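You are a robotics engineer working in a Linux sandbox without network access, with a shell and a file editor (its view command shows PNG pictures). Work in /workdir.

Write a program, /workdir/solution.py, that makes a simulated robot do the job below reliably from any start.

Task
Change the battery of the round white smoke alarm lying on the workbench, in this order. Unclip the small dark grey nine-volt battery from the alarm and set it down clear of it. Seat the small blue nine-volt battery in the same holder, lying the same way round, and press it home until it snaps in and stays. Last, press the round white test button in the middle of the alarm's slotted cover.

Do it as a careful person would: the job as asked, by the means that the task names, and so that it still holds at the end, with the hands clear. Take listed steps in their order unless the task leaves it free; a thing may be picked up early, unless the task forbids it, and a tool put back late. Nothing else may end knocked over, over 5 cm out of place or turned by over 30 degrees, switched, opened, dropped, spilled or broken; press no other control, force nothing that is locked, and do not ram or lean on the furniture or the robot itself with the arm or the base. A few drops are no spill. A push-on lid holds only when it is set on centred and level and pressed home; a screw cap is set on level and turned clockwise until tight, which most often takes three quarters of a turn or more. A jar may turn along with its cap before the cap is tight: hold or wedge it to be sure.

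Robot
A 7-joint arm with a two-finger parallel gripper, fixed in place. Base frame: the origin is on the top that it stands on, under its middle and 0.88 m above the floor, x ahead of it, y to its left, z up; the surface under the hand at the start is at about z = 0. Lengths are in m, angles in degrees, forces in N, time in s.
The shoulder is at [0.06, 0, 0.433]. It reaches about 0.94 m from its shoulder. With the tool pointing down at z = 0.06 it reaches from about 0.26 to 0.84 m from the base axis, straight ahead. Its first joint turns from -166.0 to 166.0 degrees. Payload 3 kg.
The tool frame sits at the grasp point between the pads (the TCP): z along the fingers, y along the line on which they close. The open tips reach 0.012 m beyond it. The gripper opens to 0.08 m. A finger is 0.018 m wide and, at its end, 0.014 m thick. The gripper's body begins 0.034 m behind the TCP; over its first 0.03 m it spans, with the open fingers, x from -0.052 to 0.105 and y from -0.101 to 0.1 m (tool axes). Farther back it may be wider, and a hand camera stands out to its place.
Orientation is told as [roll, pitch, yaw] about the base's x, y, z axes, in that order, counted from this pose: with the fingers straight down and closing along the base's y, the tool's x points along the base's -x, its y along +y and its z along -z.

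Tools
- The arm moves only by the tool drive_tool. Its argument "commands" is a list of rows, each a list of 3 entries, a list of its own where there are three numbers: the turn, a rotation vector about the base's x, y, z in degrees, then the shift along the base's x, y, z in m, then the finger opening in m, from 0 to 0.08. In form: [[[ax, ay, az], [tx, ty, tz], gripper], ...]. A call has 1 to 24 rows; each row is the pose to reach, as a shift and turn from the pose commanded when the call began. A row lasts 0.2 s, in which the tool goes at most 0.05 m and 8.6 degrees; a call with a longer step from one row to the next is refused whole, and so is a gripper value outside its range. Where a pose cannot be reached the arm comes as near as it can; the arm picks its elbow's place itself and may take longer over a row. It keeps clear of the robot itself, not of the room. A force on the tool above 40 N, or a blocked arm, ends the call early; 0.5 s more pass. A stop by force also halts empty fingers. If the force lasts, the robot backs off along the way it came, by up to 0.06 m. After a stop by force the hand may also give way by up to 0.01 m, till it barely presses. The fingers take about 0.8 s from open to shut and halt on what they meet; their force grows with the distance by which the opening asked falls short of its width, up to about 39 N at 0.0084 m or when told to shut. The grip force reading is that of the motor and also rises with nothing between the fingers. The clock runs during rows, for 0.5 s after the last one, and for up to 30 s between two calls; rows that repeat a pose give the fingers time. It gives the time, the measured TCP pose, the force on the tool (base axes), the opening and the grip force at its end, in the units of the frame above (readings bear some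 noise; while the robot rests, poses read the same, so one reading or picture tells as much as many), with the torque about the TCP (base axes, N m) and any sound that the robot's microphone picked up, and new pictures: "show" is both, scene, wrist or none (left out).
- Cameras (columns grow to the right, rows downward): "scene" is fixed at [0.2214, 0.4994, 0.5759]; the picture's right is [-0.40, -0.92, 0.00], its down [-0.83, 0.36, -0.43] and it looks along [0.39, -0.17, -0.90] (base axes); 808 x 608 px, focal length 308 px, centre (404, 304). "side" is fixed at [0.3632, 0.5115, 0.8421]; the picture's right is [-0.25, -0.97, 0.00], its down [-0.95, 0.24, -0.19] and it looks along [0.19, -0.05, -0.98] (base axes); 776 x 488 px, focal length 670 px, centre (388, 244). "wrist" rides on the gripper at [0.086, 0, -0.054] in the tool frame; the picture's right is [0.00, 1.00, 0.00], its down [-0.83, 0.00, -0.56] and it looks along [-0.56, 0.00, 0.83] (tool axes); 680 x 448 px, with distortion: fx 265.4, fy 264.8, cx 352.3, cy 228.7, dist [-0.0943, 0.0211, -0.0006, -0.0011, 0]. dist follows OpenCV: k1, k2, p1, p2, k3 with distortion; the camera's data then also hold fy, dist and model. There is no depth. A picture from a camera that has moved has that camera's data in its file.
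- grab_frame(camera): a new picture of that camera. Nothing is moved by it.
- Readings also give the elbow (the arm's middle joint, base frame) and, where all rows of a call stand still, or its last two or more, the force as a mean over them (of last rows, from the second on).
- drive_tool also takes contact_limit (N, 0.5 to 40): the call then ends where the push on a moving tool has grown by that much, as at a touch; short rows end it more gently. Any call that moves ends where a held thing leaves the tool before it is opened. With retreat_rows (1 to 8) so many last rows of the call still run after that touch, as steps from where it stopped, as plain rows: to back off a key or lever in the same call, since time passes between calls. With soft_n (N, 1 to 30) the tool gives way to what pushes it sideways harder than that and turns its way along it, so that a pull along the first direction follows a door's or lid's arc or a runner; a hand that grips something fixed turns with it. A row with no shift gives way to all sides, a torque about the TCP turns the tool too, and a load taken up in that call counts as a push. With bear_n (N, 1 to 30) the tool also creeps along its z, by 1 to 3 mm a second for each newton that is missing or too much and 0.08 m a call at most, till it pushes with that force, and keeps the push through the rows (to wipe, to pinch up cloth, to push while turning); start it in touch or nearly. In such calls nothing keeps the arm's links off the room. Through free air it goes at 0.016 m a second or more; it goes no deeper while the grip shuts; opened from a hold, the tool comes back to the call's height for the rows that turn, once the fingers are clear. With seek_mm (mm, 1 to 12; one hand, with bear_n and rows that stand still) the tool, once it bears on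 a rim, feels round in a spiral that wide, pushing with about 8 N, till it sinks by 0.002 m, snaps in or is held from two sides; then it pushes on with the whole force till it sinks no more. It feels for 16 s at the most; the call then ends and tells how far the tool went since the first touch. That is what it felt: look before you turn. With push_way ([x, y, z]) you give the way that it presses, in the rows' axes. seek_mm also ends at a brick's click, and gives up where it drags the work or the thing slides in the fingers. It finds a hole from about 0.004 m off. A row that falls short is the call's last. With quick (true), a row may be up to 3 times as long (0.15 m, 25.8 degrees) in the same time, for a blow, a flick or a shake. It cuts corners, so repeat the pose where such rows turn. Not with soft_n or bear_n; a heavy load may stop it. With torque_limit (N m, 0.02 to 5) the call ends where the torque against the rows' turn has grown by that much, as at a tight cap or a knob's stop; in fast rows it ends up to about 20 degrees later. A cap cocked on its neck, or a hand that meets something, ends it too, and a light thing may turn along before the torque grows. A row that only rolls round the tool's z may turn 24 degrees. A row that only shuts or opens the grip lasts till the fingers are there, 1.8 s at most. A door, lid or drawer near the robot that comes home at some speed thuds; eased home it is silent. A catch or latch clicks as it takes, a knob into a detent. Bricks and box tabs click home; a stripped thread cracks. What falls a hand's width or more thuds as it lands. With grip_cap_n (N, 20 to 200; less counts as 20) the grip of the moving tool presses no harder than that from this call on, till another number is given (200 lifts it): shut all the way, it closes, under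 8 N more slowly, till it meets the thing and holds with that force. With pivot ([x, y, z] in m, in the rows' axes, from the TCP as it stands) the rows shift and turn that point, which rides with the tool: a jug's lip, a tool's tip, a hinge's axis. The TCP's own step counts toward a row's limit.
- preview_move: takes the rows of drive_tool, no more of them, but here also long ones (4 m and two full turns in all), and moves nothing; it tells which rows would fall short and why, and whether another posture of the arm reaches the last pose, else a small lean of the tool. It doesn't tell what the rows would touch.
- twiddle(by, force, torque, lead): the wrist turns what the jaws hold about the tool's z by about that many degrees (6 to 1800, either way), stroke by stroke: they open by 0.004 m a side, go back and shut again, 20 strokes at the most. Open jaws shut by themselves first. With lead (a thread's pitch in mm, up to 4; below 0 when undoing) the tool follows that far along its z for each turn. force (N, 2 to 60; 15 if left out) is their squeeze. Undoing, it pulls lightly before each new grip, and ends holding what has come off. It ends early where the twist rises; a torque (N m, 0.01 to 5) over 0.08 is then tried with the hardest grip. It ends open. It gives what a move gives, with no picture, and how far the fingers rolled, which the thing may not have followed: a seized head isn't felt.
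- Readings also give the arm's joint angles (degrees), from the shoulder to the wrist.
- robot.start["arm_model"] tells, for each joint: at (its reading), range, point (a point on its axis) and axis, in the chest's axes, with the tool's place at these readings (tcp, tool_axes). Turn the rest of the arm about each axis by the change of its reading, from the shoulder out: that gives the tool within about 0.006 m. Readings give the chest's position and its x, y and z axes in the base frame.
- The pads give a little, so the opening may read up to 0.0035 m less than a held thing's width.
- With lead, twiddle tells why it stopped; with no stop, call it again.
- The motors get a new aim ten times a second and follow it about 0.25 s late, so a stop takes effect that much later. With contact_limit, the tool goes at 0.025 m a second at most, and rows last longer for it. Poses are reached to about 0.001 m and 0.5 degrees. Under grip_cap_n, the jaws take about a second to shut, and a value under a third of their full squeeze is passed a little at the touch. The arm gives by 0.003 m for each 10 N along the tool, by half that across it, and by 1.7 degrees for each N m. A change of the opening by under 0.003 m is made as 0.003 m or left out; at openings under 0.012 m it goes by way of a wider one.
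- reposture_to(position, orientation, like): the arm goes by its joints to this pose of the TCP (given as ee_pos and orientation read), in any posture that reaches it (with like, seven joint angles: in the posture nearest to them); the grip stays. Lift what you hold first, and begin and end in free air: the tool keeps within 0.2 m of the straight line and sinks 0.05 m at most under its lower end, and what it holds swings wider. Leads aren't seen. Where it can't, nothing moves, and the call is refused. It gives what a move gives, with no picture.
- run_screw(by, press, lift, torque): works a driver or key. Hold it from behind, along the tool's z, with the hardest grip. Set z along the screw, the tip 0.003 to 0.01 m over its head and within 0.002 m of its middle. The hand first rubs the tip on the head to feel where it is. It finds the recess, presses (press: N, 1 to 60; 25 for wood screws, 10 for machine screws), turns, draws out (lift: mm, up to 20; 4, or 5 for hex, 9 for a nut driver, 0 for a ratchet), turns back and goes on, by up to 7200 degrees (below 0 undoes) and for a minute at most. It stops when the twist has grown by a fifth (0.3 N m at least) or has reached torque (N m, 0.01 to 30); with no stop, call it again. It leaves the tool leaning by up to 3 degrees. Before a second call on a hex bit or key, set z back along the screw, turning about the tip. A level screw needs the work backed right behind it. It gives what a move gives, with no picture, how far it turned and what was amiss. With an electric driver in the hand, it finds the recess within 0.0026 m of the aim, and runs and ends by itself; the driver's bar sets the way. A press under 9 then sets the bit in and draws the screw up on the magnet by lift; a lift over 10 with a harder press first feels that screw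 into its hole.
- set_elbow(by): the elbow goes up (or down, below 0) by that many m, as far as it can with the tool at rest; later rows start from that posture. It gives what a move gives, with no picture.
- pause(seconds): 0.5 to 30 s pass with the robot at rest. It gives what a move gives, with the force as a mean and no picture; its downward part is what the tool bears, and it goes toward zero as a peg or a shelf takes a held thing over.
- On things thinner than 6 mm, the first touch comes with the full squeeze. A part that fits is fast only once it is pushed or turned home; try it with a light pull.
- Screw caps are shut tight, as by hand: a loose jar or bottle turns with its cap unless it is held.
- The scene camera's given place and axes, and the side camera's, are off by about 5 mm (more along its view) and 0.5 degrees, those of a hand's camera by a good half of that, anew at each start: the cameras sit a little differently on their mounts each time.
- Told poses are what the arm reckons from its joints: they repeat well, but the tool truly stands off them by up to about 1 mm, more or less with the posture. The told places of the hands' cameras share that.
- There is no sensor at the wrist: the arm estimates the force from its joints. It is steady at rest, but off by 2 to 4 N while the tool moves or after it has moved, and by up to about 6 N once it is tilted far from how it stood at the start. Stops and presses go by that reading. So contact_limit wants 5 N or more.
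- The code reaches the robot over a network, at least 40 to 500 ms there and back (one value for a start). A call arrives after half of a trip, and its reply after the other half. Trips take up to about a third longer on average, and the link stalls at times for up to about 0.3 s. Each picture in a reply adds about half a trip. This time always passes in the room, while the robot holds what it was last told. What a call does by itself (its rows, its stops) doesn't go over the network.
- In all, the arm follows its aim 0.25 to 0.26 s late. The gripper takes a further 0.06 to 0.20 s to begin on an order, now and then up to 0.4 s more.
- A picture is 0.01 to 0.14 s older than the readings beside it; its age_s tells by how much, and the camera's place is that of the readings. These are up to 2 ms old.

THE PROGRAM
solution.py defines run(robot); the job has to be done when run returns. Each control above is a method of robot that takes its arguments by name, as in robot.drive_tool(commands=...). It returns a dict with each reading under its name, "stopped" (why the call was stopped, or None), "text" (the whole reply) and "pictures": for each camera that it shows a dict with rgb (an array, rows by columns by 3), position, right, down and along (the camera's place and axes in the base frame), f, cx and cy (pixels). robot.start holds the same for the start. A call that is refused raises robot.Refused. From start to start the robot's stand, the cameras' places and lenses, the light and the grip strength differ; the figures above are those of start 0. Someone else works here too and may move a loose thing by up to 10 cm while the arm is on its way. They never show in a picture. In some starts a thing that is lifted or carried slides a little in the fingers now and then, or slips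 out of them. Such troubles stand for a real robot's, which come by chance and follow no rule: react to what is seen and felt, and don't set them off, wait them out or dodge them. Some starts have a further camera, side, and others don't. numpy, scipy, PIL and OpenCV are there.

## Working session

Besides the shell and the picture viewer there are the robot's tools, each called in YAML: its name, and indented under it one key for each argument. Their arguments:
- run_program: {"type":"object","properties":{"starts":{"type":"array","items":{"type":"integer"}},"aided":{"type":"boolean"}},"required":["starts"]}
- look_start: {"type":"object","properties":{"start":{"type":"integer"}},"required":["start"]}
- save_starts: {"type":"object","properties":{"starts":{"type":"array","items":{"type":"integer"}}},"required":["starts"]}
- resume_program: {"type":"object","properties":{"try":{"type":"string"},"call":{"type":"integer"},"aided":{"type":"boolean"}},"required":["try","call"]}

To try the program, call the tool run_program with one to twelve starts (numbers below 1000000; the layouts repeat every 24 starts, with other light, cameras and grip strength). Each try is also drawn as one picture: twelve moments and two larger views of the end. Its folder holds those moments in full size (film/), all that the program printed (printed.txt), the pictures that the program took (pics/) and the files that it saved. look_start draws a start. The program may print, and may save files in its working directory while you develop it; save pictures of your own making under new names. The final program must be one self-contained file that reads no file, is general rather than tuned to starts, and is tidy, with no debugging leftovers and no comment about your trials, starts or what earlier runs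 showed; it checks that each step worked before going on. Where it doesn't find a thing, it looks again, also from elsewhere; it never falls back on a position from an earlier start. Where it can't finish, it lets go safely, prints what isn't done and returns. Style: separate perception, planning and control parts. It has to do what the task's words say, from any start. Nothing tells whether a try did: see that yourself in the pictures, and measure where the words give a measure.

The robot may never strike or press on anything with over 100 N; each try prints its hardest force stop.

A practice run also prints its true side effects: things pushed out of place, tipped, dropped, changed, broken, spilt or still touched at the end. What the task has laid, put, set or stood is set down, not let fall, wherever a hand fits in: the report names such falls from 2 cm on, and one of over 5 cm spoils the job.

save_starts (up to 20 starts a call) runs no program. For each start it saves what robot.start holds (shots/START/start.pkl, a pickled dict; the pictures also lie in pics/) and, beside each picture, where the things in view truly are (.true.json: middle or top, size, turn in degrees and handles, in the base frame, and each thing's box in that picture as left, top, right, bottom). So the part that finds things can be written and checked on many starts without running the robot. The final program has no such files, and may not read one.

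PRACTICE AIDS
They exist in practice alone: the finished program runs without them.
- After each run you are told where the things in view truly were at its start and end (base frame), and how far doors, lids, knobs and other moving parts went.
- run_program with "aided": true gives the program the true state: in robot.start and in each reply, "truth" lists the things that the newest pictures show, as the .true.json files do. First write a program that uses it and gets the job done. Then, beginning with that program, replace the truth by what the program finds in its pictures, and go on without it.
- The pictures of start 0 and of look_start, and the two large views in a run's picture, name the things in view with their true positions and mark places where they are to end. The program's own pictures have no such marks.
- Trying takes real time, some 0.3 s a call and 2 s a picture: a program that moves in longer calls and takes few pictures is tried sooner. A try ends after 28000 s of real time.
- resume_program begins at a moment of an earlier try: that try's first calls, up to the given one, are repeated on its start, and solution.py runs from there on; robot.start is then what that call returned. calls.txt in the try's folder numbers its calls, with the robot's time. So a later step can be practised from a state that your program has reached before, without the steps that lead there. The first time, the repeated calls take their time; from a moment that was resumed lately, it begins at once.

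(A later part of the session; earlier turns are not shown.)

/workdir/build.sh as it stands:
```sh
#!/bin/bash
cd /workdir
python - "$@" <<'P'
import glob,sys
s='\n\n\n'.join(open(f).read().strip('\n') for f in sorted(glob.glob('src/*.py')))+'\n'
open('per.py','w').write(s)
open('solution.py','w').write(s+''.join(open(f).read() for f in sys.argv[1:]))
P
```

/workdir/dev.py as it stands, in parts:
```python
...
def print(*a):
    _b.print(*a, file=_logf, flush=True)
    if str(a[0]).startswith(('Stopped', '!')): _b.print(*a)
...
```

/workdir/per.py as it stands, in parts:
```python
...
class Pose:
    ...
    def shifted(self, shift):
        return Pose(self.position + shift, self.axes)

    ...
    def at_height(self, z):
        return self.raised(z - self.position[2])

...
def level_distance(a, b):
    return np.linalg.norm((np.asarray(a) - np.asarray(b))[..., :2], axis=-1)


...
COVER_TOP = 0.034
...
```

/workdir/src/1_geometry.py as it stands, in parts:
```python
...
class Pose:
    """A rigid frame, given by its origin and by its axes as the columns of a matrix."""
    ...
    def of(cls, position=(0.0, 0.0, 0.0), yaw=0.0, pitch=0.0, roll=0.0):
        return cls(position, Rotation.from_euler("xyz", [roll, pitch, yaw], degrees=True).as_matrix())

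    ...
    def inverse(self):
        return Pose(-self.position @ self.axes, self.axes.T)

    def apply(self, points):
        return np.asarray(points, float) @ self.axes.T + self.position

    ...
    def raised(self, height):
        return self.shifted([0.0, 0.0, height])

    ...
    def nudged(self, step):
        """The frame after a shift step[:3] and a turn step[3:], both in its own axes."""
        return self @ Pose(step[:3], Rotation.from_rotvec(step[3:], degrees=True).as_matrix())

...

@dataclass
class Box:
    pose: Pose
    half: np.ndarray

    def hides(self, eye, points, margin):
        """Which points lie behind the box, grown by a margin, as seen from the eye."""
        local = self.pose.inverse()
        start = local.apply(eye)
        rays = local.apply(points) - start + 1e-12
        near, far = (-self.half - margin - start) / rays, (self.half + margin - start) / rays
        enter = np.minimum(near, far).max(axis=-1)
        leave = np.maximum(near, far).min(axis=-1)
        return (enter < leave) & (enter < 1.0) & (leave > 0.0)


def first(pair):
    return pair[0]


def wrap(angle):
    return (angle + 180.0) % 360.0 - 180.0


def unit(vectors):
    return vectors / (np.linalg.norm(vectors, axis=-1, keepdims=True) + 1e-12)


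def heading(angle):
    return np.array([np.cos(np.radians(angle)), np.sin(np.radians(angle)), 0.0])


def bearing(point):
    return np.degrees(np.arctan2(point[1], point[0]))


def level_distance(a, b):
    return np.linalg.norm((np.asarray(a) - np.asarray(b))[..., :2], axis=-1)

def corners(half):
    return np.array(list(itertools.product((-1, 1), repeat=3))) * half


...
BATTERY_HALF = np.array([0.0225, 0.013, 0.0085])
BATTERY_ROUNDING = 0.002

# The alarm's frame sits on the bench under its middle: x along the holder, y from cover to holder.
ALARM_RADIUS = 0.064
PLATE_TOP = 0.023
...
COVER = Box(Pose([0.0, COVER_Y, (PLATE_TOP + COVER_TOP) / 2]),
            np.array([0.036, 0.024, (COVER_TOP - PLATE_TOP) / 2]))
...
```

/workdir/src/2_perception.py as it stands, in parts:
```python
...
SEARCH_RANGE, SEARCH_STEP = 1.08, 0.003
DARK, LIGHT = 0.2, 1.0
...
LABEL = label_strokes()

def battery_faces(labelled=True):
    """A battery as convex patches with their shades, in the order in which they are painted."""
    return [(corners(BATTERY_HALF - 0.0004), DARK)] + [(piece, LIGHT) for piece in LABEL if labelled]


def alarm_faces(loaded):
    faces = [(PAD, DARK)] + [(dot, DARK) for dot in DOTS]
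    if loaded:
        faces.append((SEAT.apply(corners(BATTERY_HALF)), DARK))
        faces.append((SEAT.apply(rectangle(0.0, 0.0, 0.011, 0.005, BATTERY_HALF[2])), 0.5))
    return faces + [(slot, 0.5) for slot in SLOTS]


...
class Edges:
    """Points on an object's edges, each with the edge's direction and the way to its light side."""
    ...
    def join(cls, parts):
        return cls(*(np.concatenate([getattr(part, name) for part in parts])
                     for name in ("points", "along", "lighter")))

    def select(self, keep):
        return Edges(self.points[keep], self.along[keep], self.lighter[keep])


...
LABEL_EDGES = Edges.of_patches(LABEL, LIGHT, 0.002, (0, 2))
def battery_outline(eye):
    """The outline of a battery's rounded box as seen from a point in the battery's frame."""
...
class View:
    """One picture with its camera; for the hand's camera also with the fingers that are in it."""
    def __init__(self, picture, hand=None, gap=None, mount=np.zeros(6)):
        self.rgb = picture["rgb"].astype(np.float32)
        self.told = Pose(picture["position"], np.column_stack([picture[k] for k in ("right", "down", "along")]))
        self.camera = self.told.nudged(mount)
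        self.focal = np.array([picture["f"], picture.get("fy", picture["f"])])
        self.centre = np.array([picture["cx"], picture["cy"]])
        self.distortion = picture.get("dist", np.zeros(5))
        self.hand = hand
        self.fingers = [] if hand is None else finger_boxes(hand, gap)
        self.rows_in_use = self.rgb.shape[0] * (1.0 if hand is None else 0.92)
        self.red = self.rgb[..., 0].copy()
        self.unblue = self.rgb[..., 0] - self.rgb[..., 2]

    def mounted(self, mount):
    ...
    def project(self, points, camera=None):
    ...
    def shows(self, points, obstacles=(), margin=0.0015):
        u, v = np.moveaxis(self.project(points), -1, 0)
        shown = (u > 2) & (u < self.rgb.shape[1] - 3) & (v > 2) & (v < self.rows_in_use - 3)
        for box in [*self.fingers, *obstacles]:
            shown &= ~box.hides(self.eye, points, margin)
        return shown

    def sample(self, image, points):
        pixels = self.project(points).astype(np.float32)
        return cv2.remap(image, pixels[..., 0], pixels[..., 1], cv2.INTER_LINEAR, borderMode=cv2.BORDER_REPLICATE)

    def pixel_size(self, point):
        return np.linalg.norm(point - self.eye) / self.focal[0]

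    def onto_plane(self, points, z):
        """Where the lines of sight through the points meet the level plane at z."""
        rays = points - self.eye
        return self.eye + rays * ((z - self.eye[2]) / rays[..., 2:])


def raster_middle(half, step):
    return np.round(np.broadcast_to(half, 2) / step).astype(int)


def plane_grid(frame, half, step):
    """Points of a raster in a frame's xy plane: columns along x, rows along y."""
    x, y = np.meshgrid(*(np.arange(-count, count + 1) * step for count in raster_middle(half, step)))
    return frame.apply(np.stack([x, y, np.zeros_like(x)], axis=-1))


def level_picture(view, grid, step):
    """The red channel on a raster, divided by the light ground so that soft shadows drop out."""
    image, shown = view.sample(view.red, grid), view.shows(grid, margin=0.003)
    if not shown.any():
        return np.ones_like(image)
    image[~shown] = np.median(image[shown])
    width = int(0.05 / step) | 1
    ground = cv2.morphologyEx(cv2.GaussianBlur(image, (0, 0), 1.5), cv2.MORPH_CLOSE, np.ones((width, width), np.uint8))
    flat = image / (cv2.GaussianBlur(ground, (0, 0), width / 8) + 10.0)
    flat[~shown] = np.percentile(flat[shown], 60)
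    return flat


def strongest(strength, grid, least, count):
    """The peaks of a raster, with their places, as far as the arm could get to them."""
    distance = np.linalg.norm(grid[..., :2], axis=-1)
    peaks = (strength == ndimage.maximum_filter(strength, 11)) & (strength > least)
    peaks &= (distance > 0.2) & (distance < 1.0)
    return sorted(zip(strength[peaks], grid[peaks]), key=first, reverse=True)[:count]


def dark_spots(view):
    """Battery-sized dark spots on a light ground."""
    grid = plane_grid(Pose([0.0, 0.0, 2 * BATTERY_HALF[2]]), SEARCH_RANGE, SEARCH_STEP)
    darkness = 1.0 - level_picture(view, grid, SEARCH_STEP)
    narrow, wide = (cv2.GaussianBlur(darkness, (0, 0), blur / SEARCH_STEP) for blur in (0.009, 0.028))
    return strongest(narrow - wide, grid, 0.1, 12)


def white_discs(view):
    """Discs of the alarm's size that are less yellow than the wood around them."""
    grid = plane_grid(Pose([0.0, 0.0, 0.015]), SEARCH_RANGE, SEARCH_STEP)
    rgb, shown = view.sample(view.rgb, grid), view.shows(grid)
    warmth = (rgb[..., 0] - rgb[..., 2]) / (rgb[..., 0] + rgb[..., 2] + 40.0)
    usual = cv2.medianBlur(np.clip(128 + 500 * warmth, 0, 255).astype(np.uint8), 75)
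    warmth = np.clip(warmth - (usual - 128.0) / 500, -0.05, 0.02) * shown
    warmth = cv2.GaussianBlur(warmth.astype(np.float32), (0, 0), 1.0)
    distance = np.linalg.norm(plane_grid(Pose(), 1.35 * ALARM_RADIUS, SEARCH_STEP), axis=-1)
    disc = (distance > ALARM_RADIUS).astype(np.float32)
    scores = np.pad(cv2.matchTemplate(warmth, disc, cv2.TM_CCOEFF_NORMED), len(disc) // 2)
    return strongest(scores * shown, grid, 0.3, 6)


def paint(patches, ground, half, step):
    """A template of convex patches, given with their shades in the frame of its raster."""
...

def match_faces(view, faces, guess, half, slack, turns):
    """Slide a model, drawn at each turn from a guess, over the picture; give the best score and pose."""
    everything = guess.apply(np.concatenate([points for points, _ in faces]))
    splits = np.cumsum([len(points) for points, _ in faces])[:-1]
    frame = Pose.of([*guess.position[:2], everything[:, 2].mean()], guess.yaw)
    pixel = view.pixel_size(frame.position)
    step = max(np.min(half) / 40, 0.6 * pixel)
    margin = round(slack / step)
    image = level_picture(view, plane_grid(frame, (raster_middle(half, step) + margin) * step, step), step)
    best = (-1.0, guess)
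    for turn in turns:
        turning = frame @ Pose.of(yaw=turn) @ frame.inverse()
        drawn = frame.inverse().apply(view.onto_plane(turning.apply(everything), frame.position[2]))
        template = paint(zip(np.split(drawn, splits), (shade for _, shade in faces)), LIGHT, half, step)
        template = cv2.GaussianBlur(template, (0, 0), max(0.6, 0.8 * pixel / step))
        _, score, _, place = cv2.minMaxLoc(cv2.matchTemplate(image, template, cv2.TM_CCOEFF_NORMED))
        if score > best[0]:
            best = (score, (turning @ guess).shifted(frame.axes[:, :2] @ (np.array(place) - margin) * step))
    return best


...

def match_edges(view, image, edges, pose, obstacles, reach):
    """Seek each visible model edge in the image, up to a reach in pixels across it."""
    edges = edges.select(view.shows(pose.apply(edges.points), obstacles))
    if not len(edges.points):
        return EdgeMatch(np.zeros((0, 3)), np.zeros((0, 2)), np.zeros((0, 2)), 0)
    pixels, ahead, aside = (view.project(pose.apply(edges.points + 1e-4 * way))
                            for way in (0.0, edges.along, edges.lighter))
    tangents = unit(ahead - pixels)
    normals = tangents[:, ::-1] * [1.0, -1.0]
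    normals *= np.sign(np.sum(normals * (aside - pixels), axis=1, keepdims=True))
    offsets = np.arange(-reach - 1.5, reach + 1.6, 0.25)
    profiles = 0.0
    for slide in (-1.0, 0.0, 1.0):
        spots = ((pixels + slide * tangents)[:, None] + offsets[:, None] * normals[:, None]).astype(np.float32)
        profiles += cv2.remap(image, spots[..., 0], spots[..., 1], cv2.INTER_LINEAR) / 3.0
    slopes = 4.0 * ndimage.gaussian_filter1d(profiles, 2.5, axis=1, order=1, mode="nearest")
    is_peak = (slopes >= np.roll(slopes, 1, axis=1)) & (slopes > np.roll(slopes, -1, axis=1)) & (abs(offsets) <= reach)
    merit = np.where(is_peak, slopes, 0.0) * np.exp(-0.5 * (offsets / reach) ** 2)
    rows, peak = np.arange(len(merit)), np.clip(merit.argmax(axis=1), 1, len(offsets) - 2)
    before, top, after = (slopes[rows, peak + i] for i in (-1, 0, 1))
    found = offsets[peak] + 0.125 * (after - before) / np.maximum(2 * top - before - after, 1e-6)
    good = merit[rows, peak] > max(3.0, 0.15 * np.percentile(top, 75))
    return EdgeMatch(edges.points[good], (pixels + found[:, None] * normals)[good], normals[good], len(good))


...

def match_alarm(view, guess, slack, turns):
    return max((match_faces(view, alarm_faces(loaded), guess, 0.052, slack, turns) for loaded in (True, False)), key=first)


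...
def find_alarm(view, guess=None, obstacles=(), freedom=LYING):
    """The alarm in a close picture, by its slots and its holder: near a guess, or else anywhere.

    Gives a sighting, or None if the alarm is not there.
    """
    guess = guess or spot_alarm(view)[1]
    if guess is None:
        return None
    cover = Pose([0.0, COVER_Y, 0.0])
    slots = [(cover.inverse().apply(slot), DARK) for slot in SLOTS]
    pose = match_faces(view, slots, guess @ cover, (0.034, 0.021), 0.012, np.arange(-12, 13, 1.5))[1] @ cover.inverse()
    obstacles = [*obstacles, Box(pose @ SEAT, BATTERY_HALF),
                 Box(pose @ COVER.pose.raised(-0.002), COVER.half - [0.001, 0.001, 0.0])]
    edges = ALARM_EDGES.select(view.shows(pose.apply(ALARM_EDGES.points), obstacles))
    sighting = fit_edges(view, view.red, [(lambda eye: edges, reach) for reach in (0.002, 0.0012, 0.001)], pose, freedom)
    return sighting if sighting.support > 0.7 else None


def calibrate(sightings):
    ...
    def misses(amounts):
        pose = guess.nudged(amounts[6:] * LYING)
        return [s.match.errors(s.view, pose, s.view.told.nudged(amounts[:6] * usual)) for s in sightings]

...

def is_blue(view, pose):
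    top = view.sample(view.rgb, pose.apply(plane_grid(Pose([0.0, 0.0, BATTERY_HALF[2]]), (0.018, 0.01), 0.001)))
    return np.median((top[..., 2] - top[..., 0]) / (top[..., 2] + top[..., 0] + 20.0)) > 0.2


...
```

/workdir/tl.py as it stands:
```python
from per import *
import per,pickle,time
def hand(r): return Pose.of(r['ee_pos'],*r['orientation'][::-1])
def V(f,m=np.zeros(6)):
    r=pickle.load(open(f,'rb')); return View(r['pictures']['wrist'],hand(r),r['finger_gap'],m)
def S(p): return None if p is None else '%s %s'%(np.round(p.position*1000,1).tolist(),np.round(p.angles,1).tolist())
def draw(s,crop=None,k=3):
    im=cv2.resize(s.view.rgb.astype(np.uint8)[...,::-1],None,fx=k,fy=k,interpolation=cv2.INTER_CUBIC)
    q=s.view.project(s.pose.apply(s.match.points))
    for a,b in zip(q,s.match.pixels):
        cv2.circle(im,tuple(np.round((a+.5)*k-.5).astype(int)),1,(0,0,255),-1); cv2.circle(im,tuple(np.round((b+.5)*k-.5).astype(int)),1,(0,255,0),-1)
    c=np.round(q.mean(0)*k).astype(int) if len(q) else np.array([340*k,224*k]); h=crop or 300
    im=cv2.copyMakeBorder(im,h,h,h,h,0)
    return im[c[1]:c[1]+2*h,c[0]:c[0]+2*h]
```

View /workdir/v/m.png

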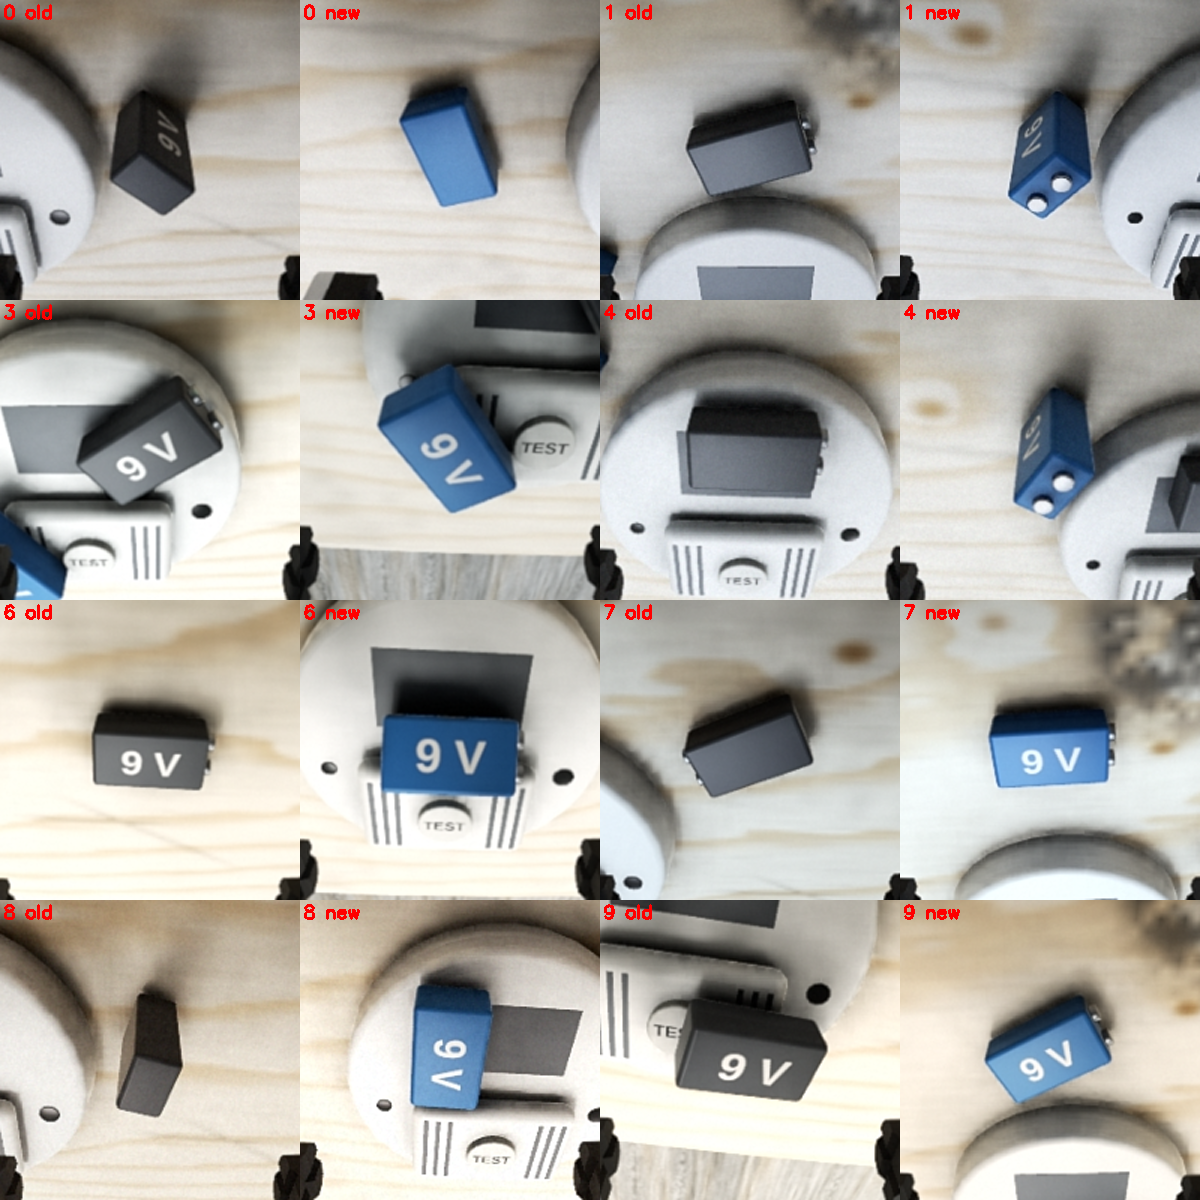

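```bash
cd /workdir && python - <<'E'
p='src/2_perception.py'; s=open(p).read()

# fitting over several views
a=s.index("@dataclass\nclass EdgeMatch"); b=s.index("def match_edges")
s=s[:a]+'''@dataclass
class EdgeMatch:
    """Model points, the pixels of a view at which their edges were found, and the edges' normals there."""
    view: View
    points: np.ndarray
    pixels: np.ndarray
    normals: np.ndarray
    sought: int

    def errors(self, pose, camera=None):
        return np.sum((self.view.project(pose.apply(self.points), camera) - self.pixels) * self.normals, axis=1)


'''+s[b:]
s=s.replace('''    """Seek each visible model edge in the image, up to a reach in pixels across it."""
    edges = edges.select(view.shows(pose.apply(edges.points), obstacles))
    if not len(edges.points):
        return EdgeMatch(np.zeros((0, 3)), np.zeros((0, 2)), np.zeros((0, 2)), 0)
''','''    """Seek each visible model edge in one of the view's images, up to a reach in pixels across it."""
    edges = edges.select(view.shows(pose.apply(edges.points), obstacles))
    if not len(edges.points):
        return EdgeMatch(view, np.zeros((0, 3)), np.zeros((0, 2)), np.zeros((0, 2)), 0)
''')
s=s.replace("return EdgeMatch(edges.points[good],","return EdgeMatch(view, edges.points[good],")
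a=s.index("@dataclass\nclass Sighting"); b=s.index("def match_alarm")
s=s[:a]+'''@dataclass
class Sighting:
    """A fitted pose, and the share of the model's edges that the pictures bear out."""
    pose: Pose
    support: float
    matches: list


LYING = np.array([0.02, 0.02, 0.0, 0.0, 0.0, 30.0])
UNSURE = np.array([0.02, 0.02, 0.003, 0.3, 0.3, 30.0])
LOOSE = np.array([0.02, 0.02, 0.02, 30.0, 30.0, 30.0])
GRIPPED = np.array([0.001, 0.02, 0.02, 30.0, 1.0, 1.0])


def fit_edges(views, stages, guess, freedom, obstacles=(), blue=False):
    """Refine a pose in stages, each a function that gives edges for an eye point, and a reach in m.

    The freedom tells how far the pose may stray from the guess in and about its own axes.
    """
    pose, amounts = guess, np.zeros(6)

    def errors(amounts):
        trial = guess.nudged(amounts * freedom)
        return np.concatenate([match.errors(trial) for match in matches])

    for edges_for, reach in stages:
        pixels = [max(1.5, reach / view.pixel_size(pose.position)) for view in views]
        matches = [match_edges(view, view.unblue if blue else view.red, edges_for(pose.inverse().apply(view.eye)),
                               pose, obstacles, within) for view, within in zip(views, pixels)]
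        if sum(len(match.points) for match in matches) < 25:
            return Sighting(pose, 0.0, matches)
        amounts = least_squares(lambda a: np.concatenate([errors(a), a]), amounts,
                                loss="cauchy", f_scale=max(0.7, np.mean(pixels) / 4), max_nfev=15).x
        pose = guess.nudged(amounts * freedom)
    return Sighting(pose, np.sum(abs(errors(amounts)) < 1.2) / sum(match.sought for match in matches), matches)


'''+s[b:]
s=s.replace("fit_edges(view, view.red, [(lambda eye: edges, reach) for reach in (0.002, 0.0012, 0.001)], pose, freedom)","fit_edges([view], [(lambda eye: edges, reach) for reach in (0.002, 0.0012, 0.001)], pose, freedom)")
s=s.replace("[s.match.errors(s.view, pose, s.view.told.nudged(amounts[:6] * usual)) for s in sightings]","[m.errors(pose, m.view.told.nudged(amounts[:6] * usual)) for s in sightings for m in s.matches]")

a=s.index("def dark_spots"); b=s.index("def white_discs")
s=s[:a]+s[b:]
a=s.index("def battery_faces"); b=s.index("def alarm_faces")
s=s[:a]+s[b:]
a=s.index("def is_blue")
s=s[:a]+'''def is_blue(views, place):
    points = plane_grid(Pose(place), 0.006, 0.002)
    rgb = np.concatenate([view.sample(view.rgb, points)[view.shows(points)] for view in views])
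    return len(rgb) > 0 and np.percentile((rgb[:, 2] - rgb[:, 0]) / (rgb[:, 2] + rgb[:, 0] + 20.0), 70) > 0.22


def dark_spots(views, around):
    """Places at which two views or more, and all that show them, see something dark of a battery's size."""
    spots = []
    for z in (0.009, 0.021, 0.032, 0.043):
        grid = plane_grid(Pose([*around[:2], z]), 0.3, SEARCH_STEP)
        shown = np.array([view.shows(grid, margin=0.003) for view in views])
        darkness = np.where(shown, [1.0 - level_picture(view, grid, SEARCH_STEP) for view in views], 1.0)
        darkness = darkness.min(axis=0) * (shown.sum(axis=0) > 1)
        narrow, wide = (cv2.GaussianBlur(darkness, (0, 0), blur / SEARCH_STEP) for blur in (0.008, 0.028))
        spots += strongest(narrow - wide, grid, 0.1, 8)
    return [place for _, place in sorted(spots, key=first, reverse=True)]


def label_likeness(view, battery):
    """How well the view shows the battery's print where it belongs, read the right way round."""
    step, half = 0.0004, np.array([0.015, 0.008])
    top = battery @ Pose([0.0, 0.0, BATTERY_HALF[2]])
    if unit(view.eye - top.position) @ top.axes[:, 2] < 0.25:
        return 0.0
    image = view.sample(view.red, plane_grid(top, half + 0.002, step))
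    template = cv2.GaussianBlur(paint([(piece, LIGHT) for piece in LABEL], DARK, half, step), (0, 0), 1.5)
    return cv2.matchTemplate(image, template, cv2.TM_CCOEFF_NORMED).max()


def read_label(views, battery):
    """Of the four poses that have the same outline, the one that the print agrees with; else None."""
    poses = [battery @ Pose.of(yaw=yaw, roll=roll) for yaw in (0.0, 180.0) for roll in (0.0, 180.0)]
    likeness, pose = max(((label_likeness(view, pose), pose) for pose in poses for view in views), key=first)
    return pose if likeness > 0.72 else None


def fit_battery(views, blue, guess, freedom, obstacles=(), reach=0.003, labelled=True):
    def details(eye):
        print_shows = labelled and unit(eye)[2] > 0.4
        return Edges.join([battery_outline(eye)] + [LABEL_EDGES] * int(print_shows))

    stages = [(battery_outline, reach), (battery_outline, reach / 2), (details, 0.002), (details, 0.001)]
    return fit_edges(views, stages, guess, freedom, obstacles, blue)


def track_battery(views, blue, guess, alarm):
    """The battery within some millimetres of a guess, resting as the guess does; None if it is not there."""
    lying = np.concatenate([abs(guess.axes.T) @ part for part in (LYING[:3], LYING[3:])])
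    pose = fit_battery(views, blue, guess, lying, alarm_boxes(alarm), 0.007, labelled=False).pose
    labelled = read_label(views, pose)
    sighting = fit_battery(views, blue, labelled or pose, lying, alarm_boxes(alarm), labelled=bool(labelled))
    return sighting.pose if sighting.support > 0.6 and is_blue(views, pose.position) == blue else None


def find_battery(views, blue, alarm, around):
    """A battery near a place, however it lies or stands, from views out of several sides; or None."""
    guesses = []
    for place in [place for place in dark_spots(views, around) if is_blue(views, place) == blue][:10]:
        view = max(views, key=lambda view: view.shows(place + corners(BATTERY_HALF[0])).sum() - view.pixel_size(place))
        for rest in RESTS:
            faces = [(rest.apply(corners(BATTERY_HALF - 0.0004)), DARK)]
            score, pose = match_faces(view, faces, Pose(place), 0.036, 0.009, range(0, 180, 10))
            guesses.append((score, pose @ rest))
    fits = [fit_battery(views, blue, guess, LOOSE, alarm_boxes(alarm), 0.007, labelled=False)
            for _, guess in sorted(guesses, key=first, reverse=True)[:12]]
    best = max(fits, key=lambda fit: fit.support, default=None)
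    print("fits", np.round([f.support for f in fits], 2))
    if not best or best.support < 0.55 or is_blue(views, best.pose.position) != blue:
        return None
    pose = best.pose
    pose = read_label(views, pose) or min((pose, pose @ Pose.of(roll=180.0)), key=lambda pose: pose.axes[2, 2])
    for floor in (0.0, PLATE_TOP):
        if abs(lowest(pose) - floor) < 0.004 and abs(pose.axes[2]).max() > 0.99:
            return track_battery(views, blue, at_rest(pose, floor), alarm) or pose
    return pose


def find_held_battery(view, expected):
    """The blue battery between the fingers, where it may have slid or swung; None if it is not there."""
    guesses = [expected.raised(-slide) @ Pose.of(roll=swing)
               for slide in (0.0, 0.008) for swing in (0.0, -15.0, 15.0, -35.0, 35.0)]
    best = max((fit_battery([view], True, guess, GRIPPED, reach=0.01) for guess in guesses), key=lambda s: s.support)
    return best.pose if best.support > 0.6 else None
'''
open(p,'w').write(s)

p='src/1_geometry.py'; s=open(p).read()
s=s.replace("BATTERY_ROUNDING = 0.002\n","BATTERY_ROUNDING = 0.002\nRESTS = (Pose(), Pose.of(roll=90.0), Pose.of(pitch=90.0))\n")
s+='''

def alarm_boxes(alarm):
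    """Boxes that fill most of the alarm's plate and cover."""
    inset = np.array([0.002, 0.002, 0.002])
    plate = np.array([0.92 * ALARM_RADIUS, 0.38 * ALARM_RADIUS, PLATE_TOP / 2])
    boxes = [Box(alarm @ Pose.of([0.0, 0.0, PLATE_TOP / 2], yaw), plate - inset) for yaw in range(0, 180, 45)]
    return boxes + [Box(alarm @ COVER.pose, COVER.half - inset)]


def lowest(battery):
    return battery.position[2] - abs(battery.axes[2]) @ BATTERY_HALF


def at_rest(battery, floor=0.0):
    """The battery lying on a level floor, on the face that now looks most nearly down."""
    axis = np.argmax(abs(battery.axes[2]))
    up = battery.axes[:, axis] * np.sign(battery.axes[2, axis])
    turn = Rotation.from_rotvec(unit(np.cross(up, [0.0, 0.0, 1.0])) * np.arccos(min(up[2], 1.0)))
    return Pose([*battery.position[:2], floor + BATTERY_HALF[axis]], turn.as_matrix() @ battery.axes)
'''
open(p,'w').write(s)
E
./build.sh dev.py; cat > t9.py <<'E'
from tl import *
import sys
def W(r,m): return View(r['pictures']['wrist'],hand(r),r['finger_gap'],m)
for k in (0,1,3,4,6,7,8,9):
    out,m,T=pickle.load(open(f'runs/014_start{k}/set.pkl','rb'))
    al=Pose.of([*T['smoke alarm']['centre'][:2],0],T['smoke alarm']['yaw'])
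    s=[find_alarm(W(r,m),al) for r in out]; print(k,'alarm',[x and round(x.support,2) for x in s])
    for idx,n in (((0,1,2),'old'),((3,4,5),'old'),((0,1,2),'new'),((6,7,8),'new')):
        t0=time.time(); t=T[n+' nine volt battery']; vs=[W(out[i],m) for i in idx]
        per.print=lambda *a: globals().__setitem__('last',a[1])
        p=find_battery(vs,n=='new',al,al.position)
        print('  ',n,idx[0],p and (np.round((p.position-t['centre'])*1000,1).tolist(),round(p.tilt),t['tilt'],round(p.yaw),t['yaw']),np.sort(last)[::-1][:5],'%.1fs'%(time.time()-t0))
E
python t9.py 2>&1 | sed 's/np.float64//g'
```

```text
0 alarm [(1.0), (1.0), (1.0), (1.0), (1.0), (1.0), (1.0), (1.0), (1.0)]
   old 0 ([-0.7, -1.0, -0.5], 90, 90, -71, -87.0) [0.92 0.9  0.64 0.52 0.52] 2.9s
   old 3 ([-0.0, -1.0, -0.5], 90, 90, -48, -87.0) [0.89 0.89 0.89 0.56 0.4 ] 2.2s
   new 0 ([0.0, -1.5, -0.5], 180, 180, 152, 153.0) [0.86 0.86 0.86 0.76 0.65] 2.7s
   new 6 ([-0.6, -1.1, -0.5], 180, 180, 152, 153.0) [0.92 0.39 0.37 0.35 0.34] 3.3s
1 alarm [(1.0), (1.0), (1.0), (1.0), (1.0), None, (1.0), (1.0), (1.0)]
   old 0 ([-0.3, -0.6, -0.5], 180, 180, 61, -119.0) [0.92 0.86 0.64 0.63 0.61] 2.8s
   old 3 None [0.53 0.49 0.46 0.43 0.42] 2.4s
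   new 0 ([0.2, -0.3, -0.5], 90, 90, -39, 97.0) [0.95 0.95 0.59 0.55 0.44] 2.1s
   new 6 ([0.3, -0.1, -0.5], 90, 90, -160, 97.0) [0.99 0.39 0.38 0.31 0.29] 2.2s
3 alarm [None, None, None, None, None, (0.71), (0.72), None, None]
   old 0 ([266.2, -112.6, 3.9], 90, 0, 158, -99.0) [0.61 0.61 0.52 0.5  0.42] 2.1s
   old 3 ([141.5, 228.1, -13.4], 104, 0, 102, -99.0) [0.65 0.56 0.55 0.49 0.42] 2.8s
   new 0 ([1.7, -1.3, -1.0], 3, 0, 168, 168.0) [0.88 0.88 0.64 0.64 0.45] 1.8s
   new 6 ([1.6, -1.6, -1.0], 0, 0, 168, 168.0) [0.88 0.41 0.4  0.39 0.37] 1.9s
4 alarm [(0.99), (1.0), (0.87), (0.86), (0.87), (1.0), (0.8), (0.85), (1.0)]
   old 0 ([-0.7, -0.0, 0.5], 180, 180, 44, -136.0) [0.67 0.56 0.56 0.5  0.5 ] 2.2s
   old 3 ([122.8, 220.3, -15.9], 104, 180, 111, -136.0) [0.57 0.56 0.54 0.51 0.47] 2.0s
   new 0 ([0.2, 0.3, -0.5], 90, 90, 29, 13.0) [0.91 0.91 0.74 0.63 0.58] 2.1s
   new 6 ([0.0, -0.6, -0.5], 90, 90, -160, 13.0) [0.99 0.99 0.43 0.39 0.38] 2.0s
6 alarm [(0.86), (0.87), (0.98), None, (0.82), (0.85), None, (0.87), (0.84)]
   old 0 ([-0.4, 0.7, -0.5], 0, 0, -137, -137.0) [0.89 0.65 0.52 0.48 0.43] 1.9s
   old 3 ([-0.4, 1.2, -0.5], 0, 0, -137, -137.0) [0.8  0.39 0.39 0.36 0.35] 2.0s
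   new 0 ([-0.3, 0.7, 0.5], 34, 35, -137, -137.0) [0.96 0.83 0.71 0.58 0.56] 1.6s
   new 6 None [0.34 0.32 0.3  0.28 0.26] 1.8s
7 alarm [(1.0), (1.0), (1.0), (1.0), (1.0), (1.0), (1.0), (1.0), None]
   old 0 ([1.2, -0.8, -0.5], 180, 180, 70, 70.0) [0.79 0.55 0.54 0.44 0.41] 2.6s
   old 3 ([1.6, -0.4, -0.5], 180, 180, 70, 70.0) [0.87 0.87 0.61 0.57 0.45] 2.8s
   new 0 ([0.8, -1.0, -0.5], 0, 0, -135, -135.0) [0.98 0.98 0.7  0.69 0.57] 2.1s
   new 6 None [0.4  0.34 0.32 0.29 0.28] 1.3s
8 alarm [(0.93), (0.96), (0.89), (0.93), (1.0), (0.96), (0.86), (1.0), (0.87)]
   old 0 ([0.3, 0.3, -0.5], 90, 90, -80, -148.0) [0.97 0.83 0.59 0.59 0.46] 2.3s
   old 3 ([0.7, 0.4, -0.5], 90, 90, 85, -148.0) [0.88 0.43 0.4  0.39 0.33] 2.9s
   new 0 ([165.0, 161.0, -0.2], 150, 0, 163, 134.0) [0.69 0.68 0.56 0.52 0.39] 2.0s
   new 6 None [0.3  0.24 0.23 0.2  0.19] 1.6s
9 alarm [(0.74), (0.76), None, None, None, None, None, (0.75), None]
   old 0 ([0.5, 0.7, 0.5], 9, 9, -145, -144.0) [0.81 0.81 0.56 0.55 0.53] 1.8s
   old 3 ([55.2, -15.6, -25.1], 175, 9, 44, -144.0) [0.57 0.48 0.42 0.35 0.33] 2.0s
   new 0 ([0.0, 0.1, -0.5], 0, 0, -108, -108.0) [0.9  0.9  0.88 0.8  0.68] 2.0s
   new 6 ([125.2, 212.6, 24.4], 154, 0, 131, -108.0) [0.83 0.82 0.51 0.37 0.35] 2.0s
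```

```bash
cd /workdir && cat > t10.py <<'E'
from tl import *
def W(r,m): return View(r['pictures']['wrist'],hand(r),r['finger_gap'],m)
ims=[]
for k,i0,n in ((1,3,'old'),(3,0,'old'),(3,3,'old'),(4,3,'old'),(6,6,'new'),(7,6,'new'),(8,0,'new'),(8,6,'new'),(9,3,'old'),(9,6,'new')):
    out,m,T=pickle.load(open(f'runs/014_start{k}/set.pkl','rb'))
    al=Pose.of([*T['smoke alarm']['centre'][:2],0],T['smoke alarm']['yaw']); t=T[n+' nine volt battery']; vs=[W(out[i],m) for i in range(i0,i0+3)]
    sp=dark_spots(vs,al.position); sp=[p for p in sp if is_blue(vs,p)==(n=='new')]
    print(k,i0,n,len(sp),[(i,np.round((p-t['centre'])*1000).tolist()) for i,p in enumerate(sp) if np.linalg.norm(p-t['centre'])<0.03])
    if k in (7,3) and i0:
      for v in vs:
        g=plane_grid(Pose([*al.position[:2],t['centre'][2]]),0.15,SEARCH_STEP); ims.append(cv2.resize(np.clip(level_picture(v,g,SEARCH_STEP)*200,0,255).astype(np.uint8),None,fx=3,fy=3))
cv2.imwrite('v/m.png',np.vstack([np.hstack(ims[:3]),np.hstack(ims[3:])]))
E
python t10.py
```

```text
1 3 old 31 [(10, [-11.0, 0.0, 23.0]), (11, [-2.0, -12.0, 0.0]), (14, [-5.0, 0.0, 12.0])]
3 0 old 24 [(8, [0.0, -20.0, 1.0]), (9, [3.0, -14.0, -22.0]), (10, [0.0, -20.0, -10.0]), (11, [15.0, 16.0, -10.0]), (12, [0.0, -14.0, 12.0]), (13, [12.0, 16.0, 1.0]), (18, [0.0, 13.0, 12.0])]
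3 3 old 23 [(2, [3.0, 4.0, -22.0]), (3, [0.0, -14.0, -10.0]), (4, [0.0, -20.0, 1.0]), (9, [-6.0, 10.0, 12.0]), (15, [0.0, -14.0, 12.0]), (18, [15.0, 16.0, 1.0])]
4 3 old 19 [(2, [-1.0, 3.0, -22.0]), (3, [-4.0, -12.0, 1.0]), (4, [-1.0, -9.0, -10.0]), (5, [-7.0, -3.0, 12.0])]
6 6 new 4 [(0, [9.0, -8.0, -27.0]), (1, [3.0, -11.0, -15.0]), (2, [-9.0, -2.0, 7.0]), (3, [-3.0, -11.0, -4.0])]
7 6 new 2 [(0, [-3.0, -20.0, 0.0]), (1, [-6.0, -17.0, 12.0])]
8 0 new 10 [(5, [-7.0, -11.0, -10.0]), (6, [-1.0, -8.0, -22.0]), (7, [-10.0, -8.0, 1.0]), (9, [-16.0, 4.0, 12.0])]
8 6 new 6 [(0, [-1.0, -5.0, -22.0]), (1, [-7.0, -11.0, -10.0]), (2, [-10.0, -11.0, 1.0]), (3, [-19.0, -2.0, 12.0])]
9 3 old 16 [(1, [-4.0, -7.0, -12.0]), (3, [-1.0, -4.0, -23.0]), (4, [-10.0, -10.0, -1.0])]
9 6 new 5 [(1, [0.0, -16.0, 0.0]), (2, [-12.0, 2.0, 23.0]), (3, [-3.0, -10.0, 12.0])]
```

```bash
cd /workdir && python - <<'E'
p='src/2_perception.py'; s=open(p).read()
s=s.replace('''        self.unblue = self.rgb[..., 0] - self.rgb[..., 2]
''','''        self.unblue = 200.0 + self.rgb[..., 0] - self.rgb[..., 2]

    def channel(self, blue):
        """An image in which blue things, or else dark ones, stand out as dark."""
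        return self.unblue if blue else self.red
''')
s=s.replace("view.unblue if blue else view.red","view.channel(blue)")
s=s.replace('''def level_picture(view, grid, step):
    """The red channel on a raster, divided by the light ground so that soft shadows drop out."""
    image, shown = view.sample(view.red, grid), view.shows(grid, margin=0.003)''','''def level_picture(view, grid, step, blue):
    """A channel on a raster, divided by the light ground so that soft shadows drop out."""
    image, shown = view.sample(view.channel(blue), grid), view.shows(grid, margin=0.003)''')
a=s.index("def match_faces"); b=s.index("@dataclass\nclass EdgeMatch")
s=s[:a]+'''def match_faces(views, faces, guess, half, slack, turns, blue=False):
    """Slide a model, drawn at each turn from a guess, over the pictures; give the best score and pose."""
    everything = guess.apply(np.concatenate([points for points, _ in faces]))
    splits = np.cumsum([len(points) for points, _ in faces])[:-1]
    frame = Pose.of([*guess.position[:2], everything[:, 2].mean()], guess.yaw)
    pixel = min(view.pixel_size(frame.position) for view in views)
    step = max(np.min(half) / 40, 0.6 * pixel, slack / 20)
    margin = round(slack / step)
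    grid = plane_grid(frame, (raster_middle(half, step) + margin) * step, step)
    images = [level_picture(view, grid, step, blue) for view in views]
    best = (-1.0, guess)
    for turn in turns:
        turning, scores = frame @ Pose.of(yaw=turn) @ frame.inverse(), 0.0
        for view, image in zip(views, images):
            drawn = frame.inverse().apply(view.onto_plane(turning.apply(everything), frame.position[2]))
            template = paint(zip(np.split(drawn, splits), (shade for _, shade in faces)), LIGHT, half, step)
            template = cv2.GaussianBlur(template, (0, 0), max(0.6, 0.8 * pixel / step))
            scores += cv2.matchTemplate(image, template, cv2.TM_CCOEFF_NORMED) / len(views)
        _, score, _, place = cv2.minMaxLoc(scores)
        if score > best[0]:
            best = (score, (turning @ guess).shifted(frame.axes[:, :2] @ (np.array(place) - margin) * step))
    return best


'''+s[b:]
s=s.replace("match_faces(view, alarm_faces","match_faces([view], alarm_faces").replace("match_faces(view, slots","match_faces([view], slots")
a=s.index("def dark_spots"); b=s.index("def label_likeness")
s=s[:a]+'''def battery_spots(views, blue, around):
    """Places at which two views or more, and all that show them, see a battery-sized spot of the colour."""
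    grid = plane_grid(Pose([*around[:2], 0.018]), 0.3, SEARCH_STEP)
    shown = np.array([view.shows(grid, margin=0.003) for view in views])
    darkness = np.where(shown, [1.0 - level_picture(view, grid, SEARCH_STEP, blue) for view in views], 1.0)
    darkness = darkness.min(axis=0) * (shown.sum(axis=0) > 1)
    narrow, wide = (cv2.GaussianBlur(darkness, (0, 0), blur / SEARCH_STEP) for blur in (0.01, 0.03))
    return [place for _, place in strongest(narrow - wide, grid, 0.04, 8)]


'''+s[b:]
a=s.index("def find_battery"); b=s.index("    pose = best.pose")
s=s[:a]+'''def stands_out(views, blue, battery, alarm):
    """The share of the battery's outline at which the pictures are darker inside it than outside."""
    shares = []
    for view in views:
        outline = battery_outline(battery.inverse().apply(view.eye))
        inside, outside = (view.sample(view.channel(blue), battery.apply(outline.points + way * outline.lighter)[None])[0]
                           for way in (-0.002, 0.002))
        shown = view.shows(battery.apply(outline.points), alarm_boxes(alarm))
        shares.append(np.mean(shown & (inside < 0.82 * outside)))
    return np.mean(sorted(shares)[-3:])


def find_battery(views, blue, alarm, around):
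    """A battery near a place, however it lies or stands, from views out of several sides; or None."""
    guesses = []
    for place in battery_spots(views, blue, around):
        clear = [view for view in views if view.shows(place)]
        floors = (0.0, PLATE_TOP, COVER_TOP) if level_distance(place, alarm.position) < ALARM_RADIUS + 0.01 else (0.0,)
        for rest, floor in itertools.product(RESTS, floors):
            faces = [(rest.apply(corners(BATTERY_HALF - 0.0004)), DARK)]
            guess = Pose(place).at_height(floor - lowest(rest))
            score, pose = match_faces(clear, faces, guess, 0.038, 0.025, range(0, 180, 12), blue)
            if is_blue(views, pose.position) == blue:
                guesses.append((score, pose @ rest))
    fits = [fit_battery(views, blue, guess, LOOSE, alarm_boxes(alarm), 0.007, labelled=False)
            for _, guess in sorted(guesses, key=first, reverse=True)[:8]]
    merit, best = max(((fit.support * stands_out(views, blue, fit.pose, alarm), fit) for fit in fits), key=first, default=(0.0, None))
    print("fits", sorted([(round(f.support * stands_out(views, blue, f.pose, alarm), 2), round(f.support, 2), int(1000 * level_distance(f.pose.position, best.pose.position))) for f in fits])[::-1])
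    if merit < 0.3:
        return None
'''+s[b:]
open(p,'w').write(s)
E
./build.sh dev.py; sed -i 's/np.sort(last)\[::-1\]\[:5\]/last[:4]/' t9.py; python t9.py 2>&1 | sed 's/np.float64//g; s/[()]//g' | grep -v alarm
```

```text
   old 0 [-0.7, -1.0, -0.5], 90, 90, -74, -87.0 [0.91, 0.91, 0, 0.36, 0.52, 7, 0.3, 0.65, 140, 0.27, 0.46, 15] 2.7s
   old 3 [-0.0, -1.0, -0.5], 90, 90, -48, -87.0 [0.88, 0.89, 0, 0.2, 0.34, 8, 0.19, 0.52, 137, 0.18, 0.55, 144] 2.0s
   new 0 [0.0, -1.5, -0.5], 180, 180, 152, 153.0 [0.72, 0.86, 0, 0.4, 0.6, 6, 0.13, 0.34, 9] 1.0s
   new 6 [-0.6, -1.1, -0.5], 180, 180, 152, 153.0 [0.68, 0.92, 0, 0.24, 0.4, 0, 0.12, 0.25, 1] 0.6s
   old 0 [-0.3, -0.6, -0.5], 180, 180, 61, -119.0 [0.85, 0.92, 0, 0.48, 0.64, 4, 0.31, 0.68, 74, 0.19, 0.55, 70] 3.0s
   old 3 [0.1, -0.6, -0.5], 180, 180, 60, -119.0 [0.69, 0.76, 0, 0.27, 0.44, 74, 0.18, 0.55, 273, 0.14, 0.5, 255] 2.3s
   new 0 [0.2, -0.3, -0.5], 90, 90, -38, 97.0 [0.86, 0.95, 0, 0.09, 0.3, 8, 0.04, 0.21, 15] 1.3s
   new 6 [0.3, -0.1, -0.5], 90, 90, -160, 97.0 [0.77, 0.99, 0, 0.07, 0.21, 8, 0.06, 0.24, 4] 0.8s
   old 0 [1.7, -1.5, 0.5], 0, 0, -99, -99.0 [0.66, 0.76, 0, 0.66, 0.76, 0, 0.27, 0.61, 129, 0.19, 0.54, 265] 2.7s
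   old 3 [2.0, -1.4, -0.8], 0, 0, -99, -99.0 [0.54, 0.64, 0, 0.16, 0.55, 313, 0.14, 0.61, 295, 0.12, 0.55, 277] 3.0s
   new 0 [1.7, -1.3, -1.0], 3, 0, 168, 168.0 [0.8, 0.88, 0, 0.7, 0.77, 0, 0.36, 0.51, 0, 0.34, 0.64, 3] 1.5s
   new 6 [1.6, -1.6, -1.0], 0, 0, 168, 168.0 [0.7, 0.88, 0, 0.36, 0.44, 0, 0.28, 0.56, 3, 0.2, 0.39, 3] 1.2s
   old 0 [-0.7, -0.0, 0.5], 180, 180, 44, -136.0 [0.47, 0.67, 0, 0.26, 0.64, 124, 0.22, 0.61, 266, 0.2, 0.59, 252] 2.1s
   old 3 [-1.4, 0.1, 0.9], 172, 180, 45, -136.0 [0.46, 0.61, 0, 0.13, 0.38, 104, 0.11, 0.34, 105, 0.1, 0.46, 279] 2.0s
   new 0 [0.1, 0.3, -0.5], 90, 90, 29, 13.0 [0.78, 0.91, 0, 0.14, 0.37, 13, 0.06, 0.26, 8] 1.2s
   new 6 [-0.0, -0.6, -0.5], 90, 90, -160, 13.0 [0.71, 0.99, 0, 0.09, 0.29, 9, 0.09, 0.26, 8] 1.1s
   old 0 [-0.4, 0.7, -0.5], 0, 0, -137, -137.0 [0.55, 0.89, 0, 0.27, 0.64, 191, 0.19, 0.53, 357, 0.19, 0.45, 6] 6.1s
   old 3 [-0.4, 1.2, -0.5], 0, 0, -137, -137.0 [0.74, 0.8, 0, 0.27, 0.4, 1, 0.19, 0.39, 12, 0.17, 0.43, 92] 4.9s
   new 0 [-0.3, 0.7, 0.5], 34, 35, -137, -137.0 [0.9, 0.96, 0, 0.7, 0.91, 0, 0.34, 0.56, 0, 0.18, 0.49, 14] 3.6s
   new 6 [-0.4, 0.9, 0.4], 34, 35, -137, -137.0 [0.88, 0.94, 0, 0.41, 0.58, 0, 0.34, 0.55, 3, 0.16, 0.46, 11] 2.8s
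   old 0 [1.2, -0.8, -0.5], 180, 180, 70, 70.0 [0.65, 0.79, 0, 0.3, 0.5, 3, 0.28, 1.0, 105, 0.26, 0.46, 10] 5.2s
   old 3 [1.6, -0.4, -0.5], 180, 180, 70, 70.0 [0.87, 0.87, 0, 0.39, 0.51, 1, 0.08, 0.32, 132, 0.08, 0.27, 99] 2.2s
   new 0 [0.8, -1.0, -0.5], 0, 0, -135, -135.0 [0.74, 0.98, 0, 0.43, 0.7, 0, 0.05, 0.23, 17] 1.1s
   new 6 [0.6, -0.8, -0.5], 0, 0, -135, -135.0 [0.81, 0.96, 0, 0.49, 0.54, 1, 0.15, 0.37, 7] 0.8s
   old 0 [0.3, 0.3, -0.5], 90, 90, -80, -148.0 [0.96, 0.97, 0, 0.24, 0.62, 141, 0.24, 0.4, 9, 0.2, 0.59, 317] 2.2s
   old 3 [0.7, 0.4, -0.5], 90, 90, 80, -148.0 [0.83, 0.88, 0, 0.2, 0.41, 9, 0.18, 0.39, 12, 0.04, 0.38, 153] 2.3s
   new 0 [0.4, 0.2, 0.5], 0, 0, 134, 134.0 [0.85, 0.89, 0, 0.77, 0.89, 0, 0.61, 0.7, 0, 0.21, 0.59, 250] 2.0s
   new 6 [0.6, 0.4, 0.5], 0, 0, 134, 134.0 [0.93, 0.97, 0, 0.93, 0.97, 0, 0.31, 0.43, 1, 0.28, 0.53, 0] 1.8s
   old 0 [0.5, 0.8, 0.5], 9, 9, -145, -144.0 [0.7, 0.81, 0, 0.24, 0.6, 186, 0.23, 0.44, 3, 0.22, 0.4, 3] 2.9s
   old 3 [0.6, 0.5, 0.8], 9, 9, -145, -144.0 [0.6, 0.73, 0, 0.18, 0.6, 177, 0.17, 1.0, 65, 0.17, 0.38, 2] 3.0s
   new 0 [0.0, 0.1, -0.5], 0, 0, -108, -108.0 [0.79, 0.9, 0, 0.56, 0.67, 3, 0.12, 0.32, 6] 1.1s
   new 6 [0.4, 0.8, -0.5], 0, 0, -108, -108.0 [0.77, 0.82, 0, 0.45, 0.54, 1, 0.18, 0.36, 9] 0.8s
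```

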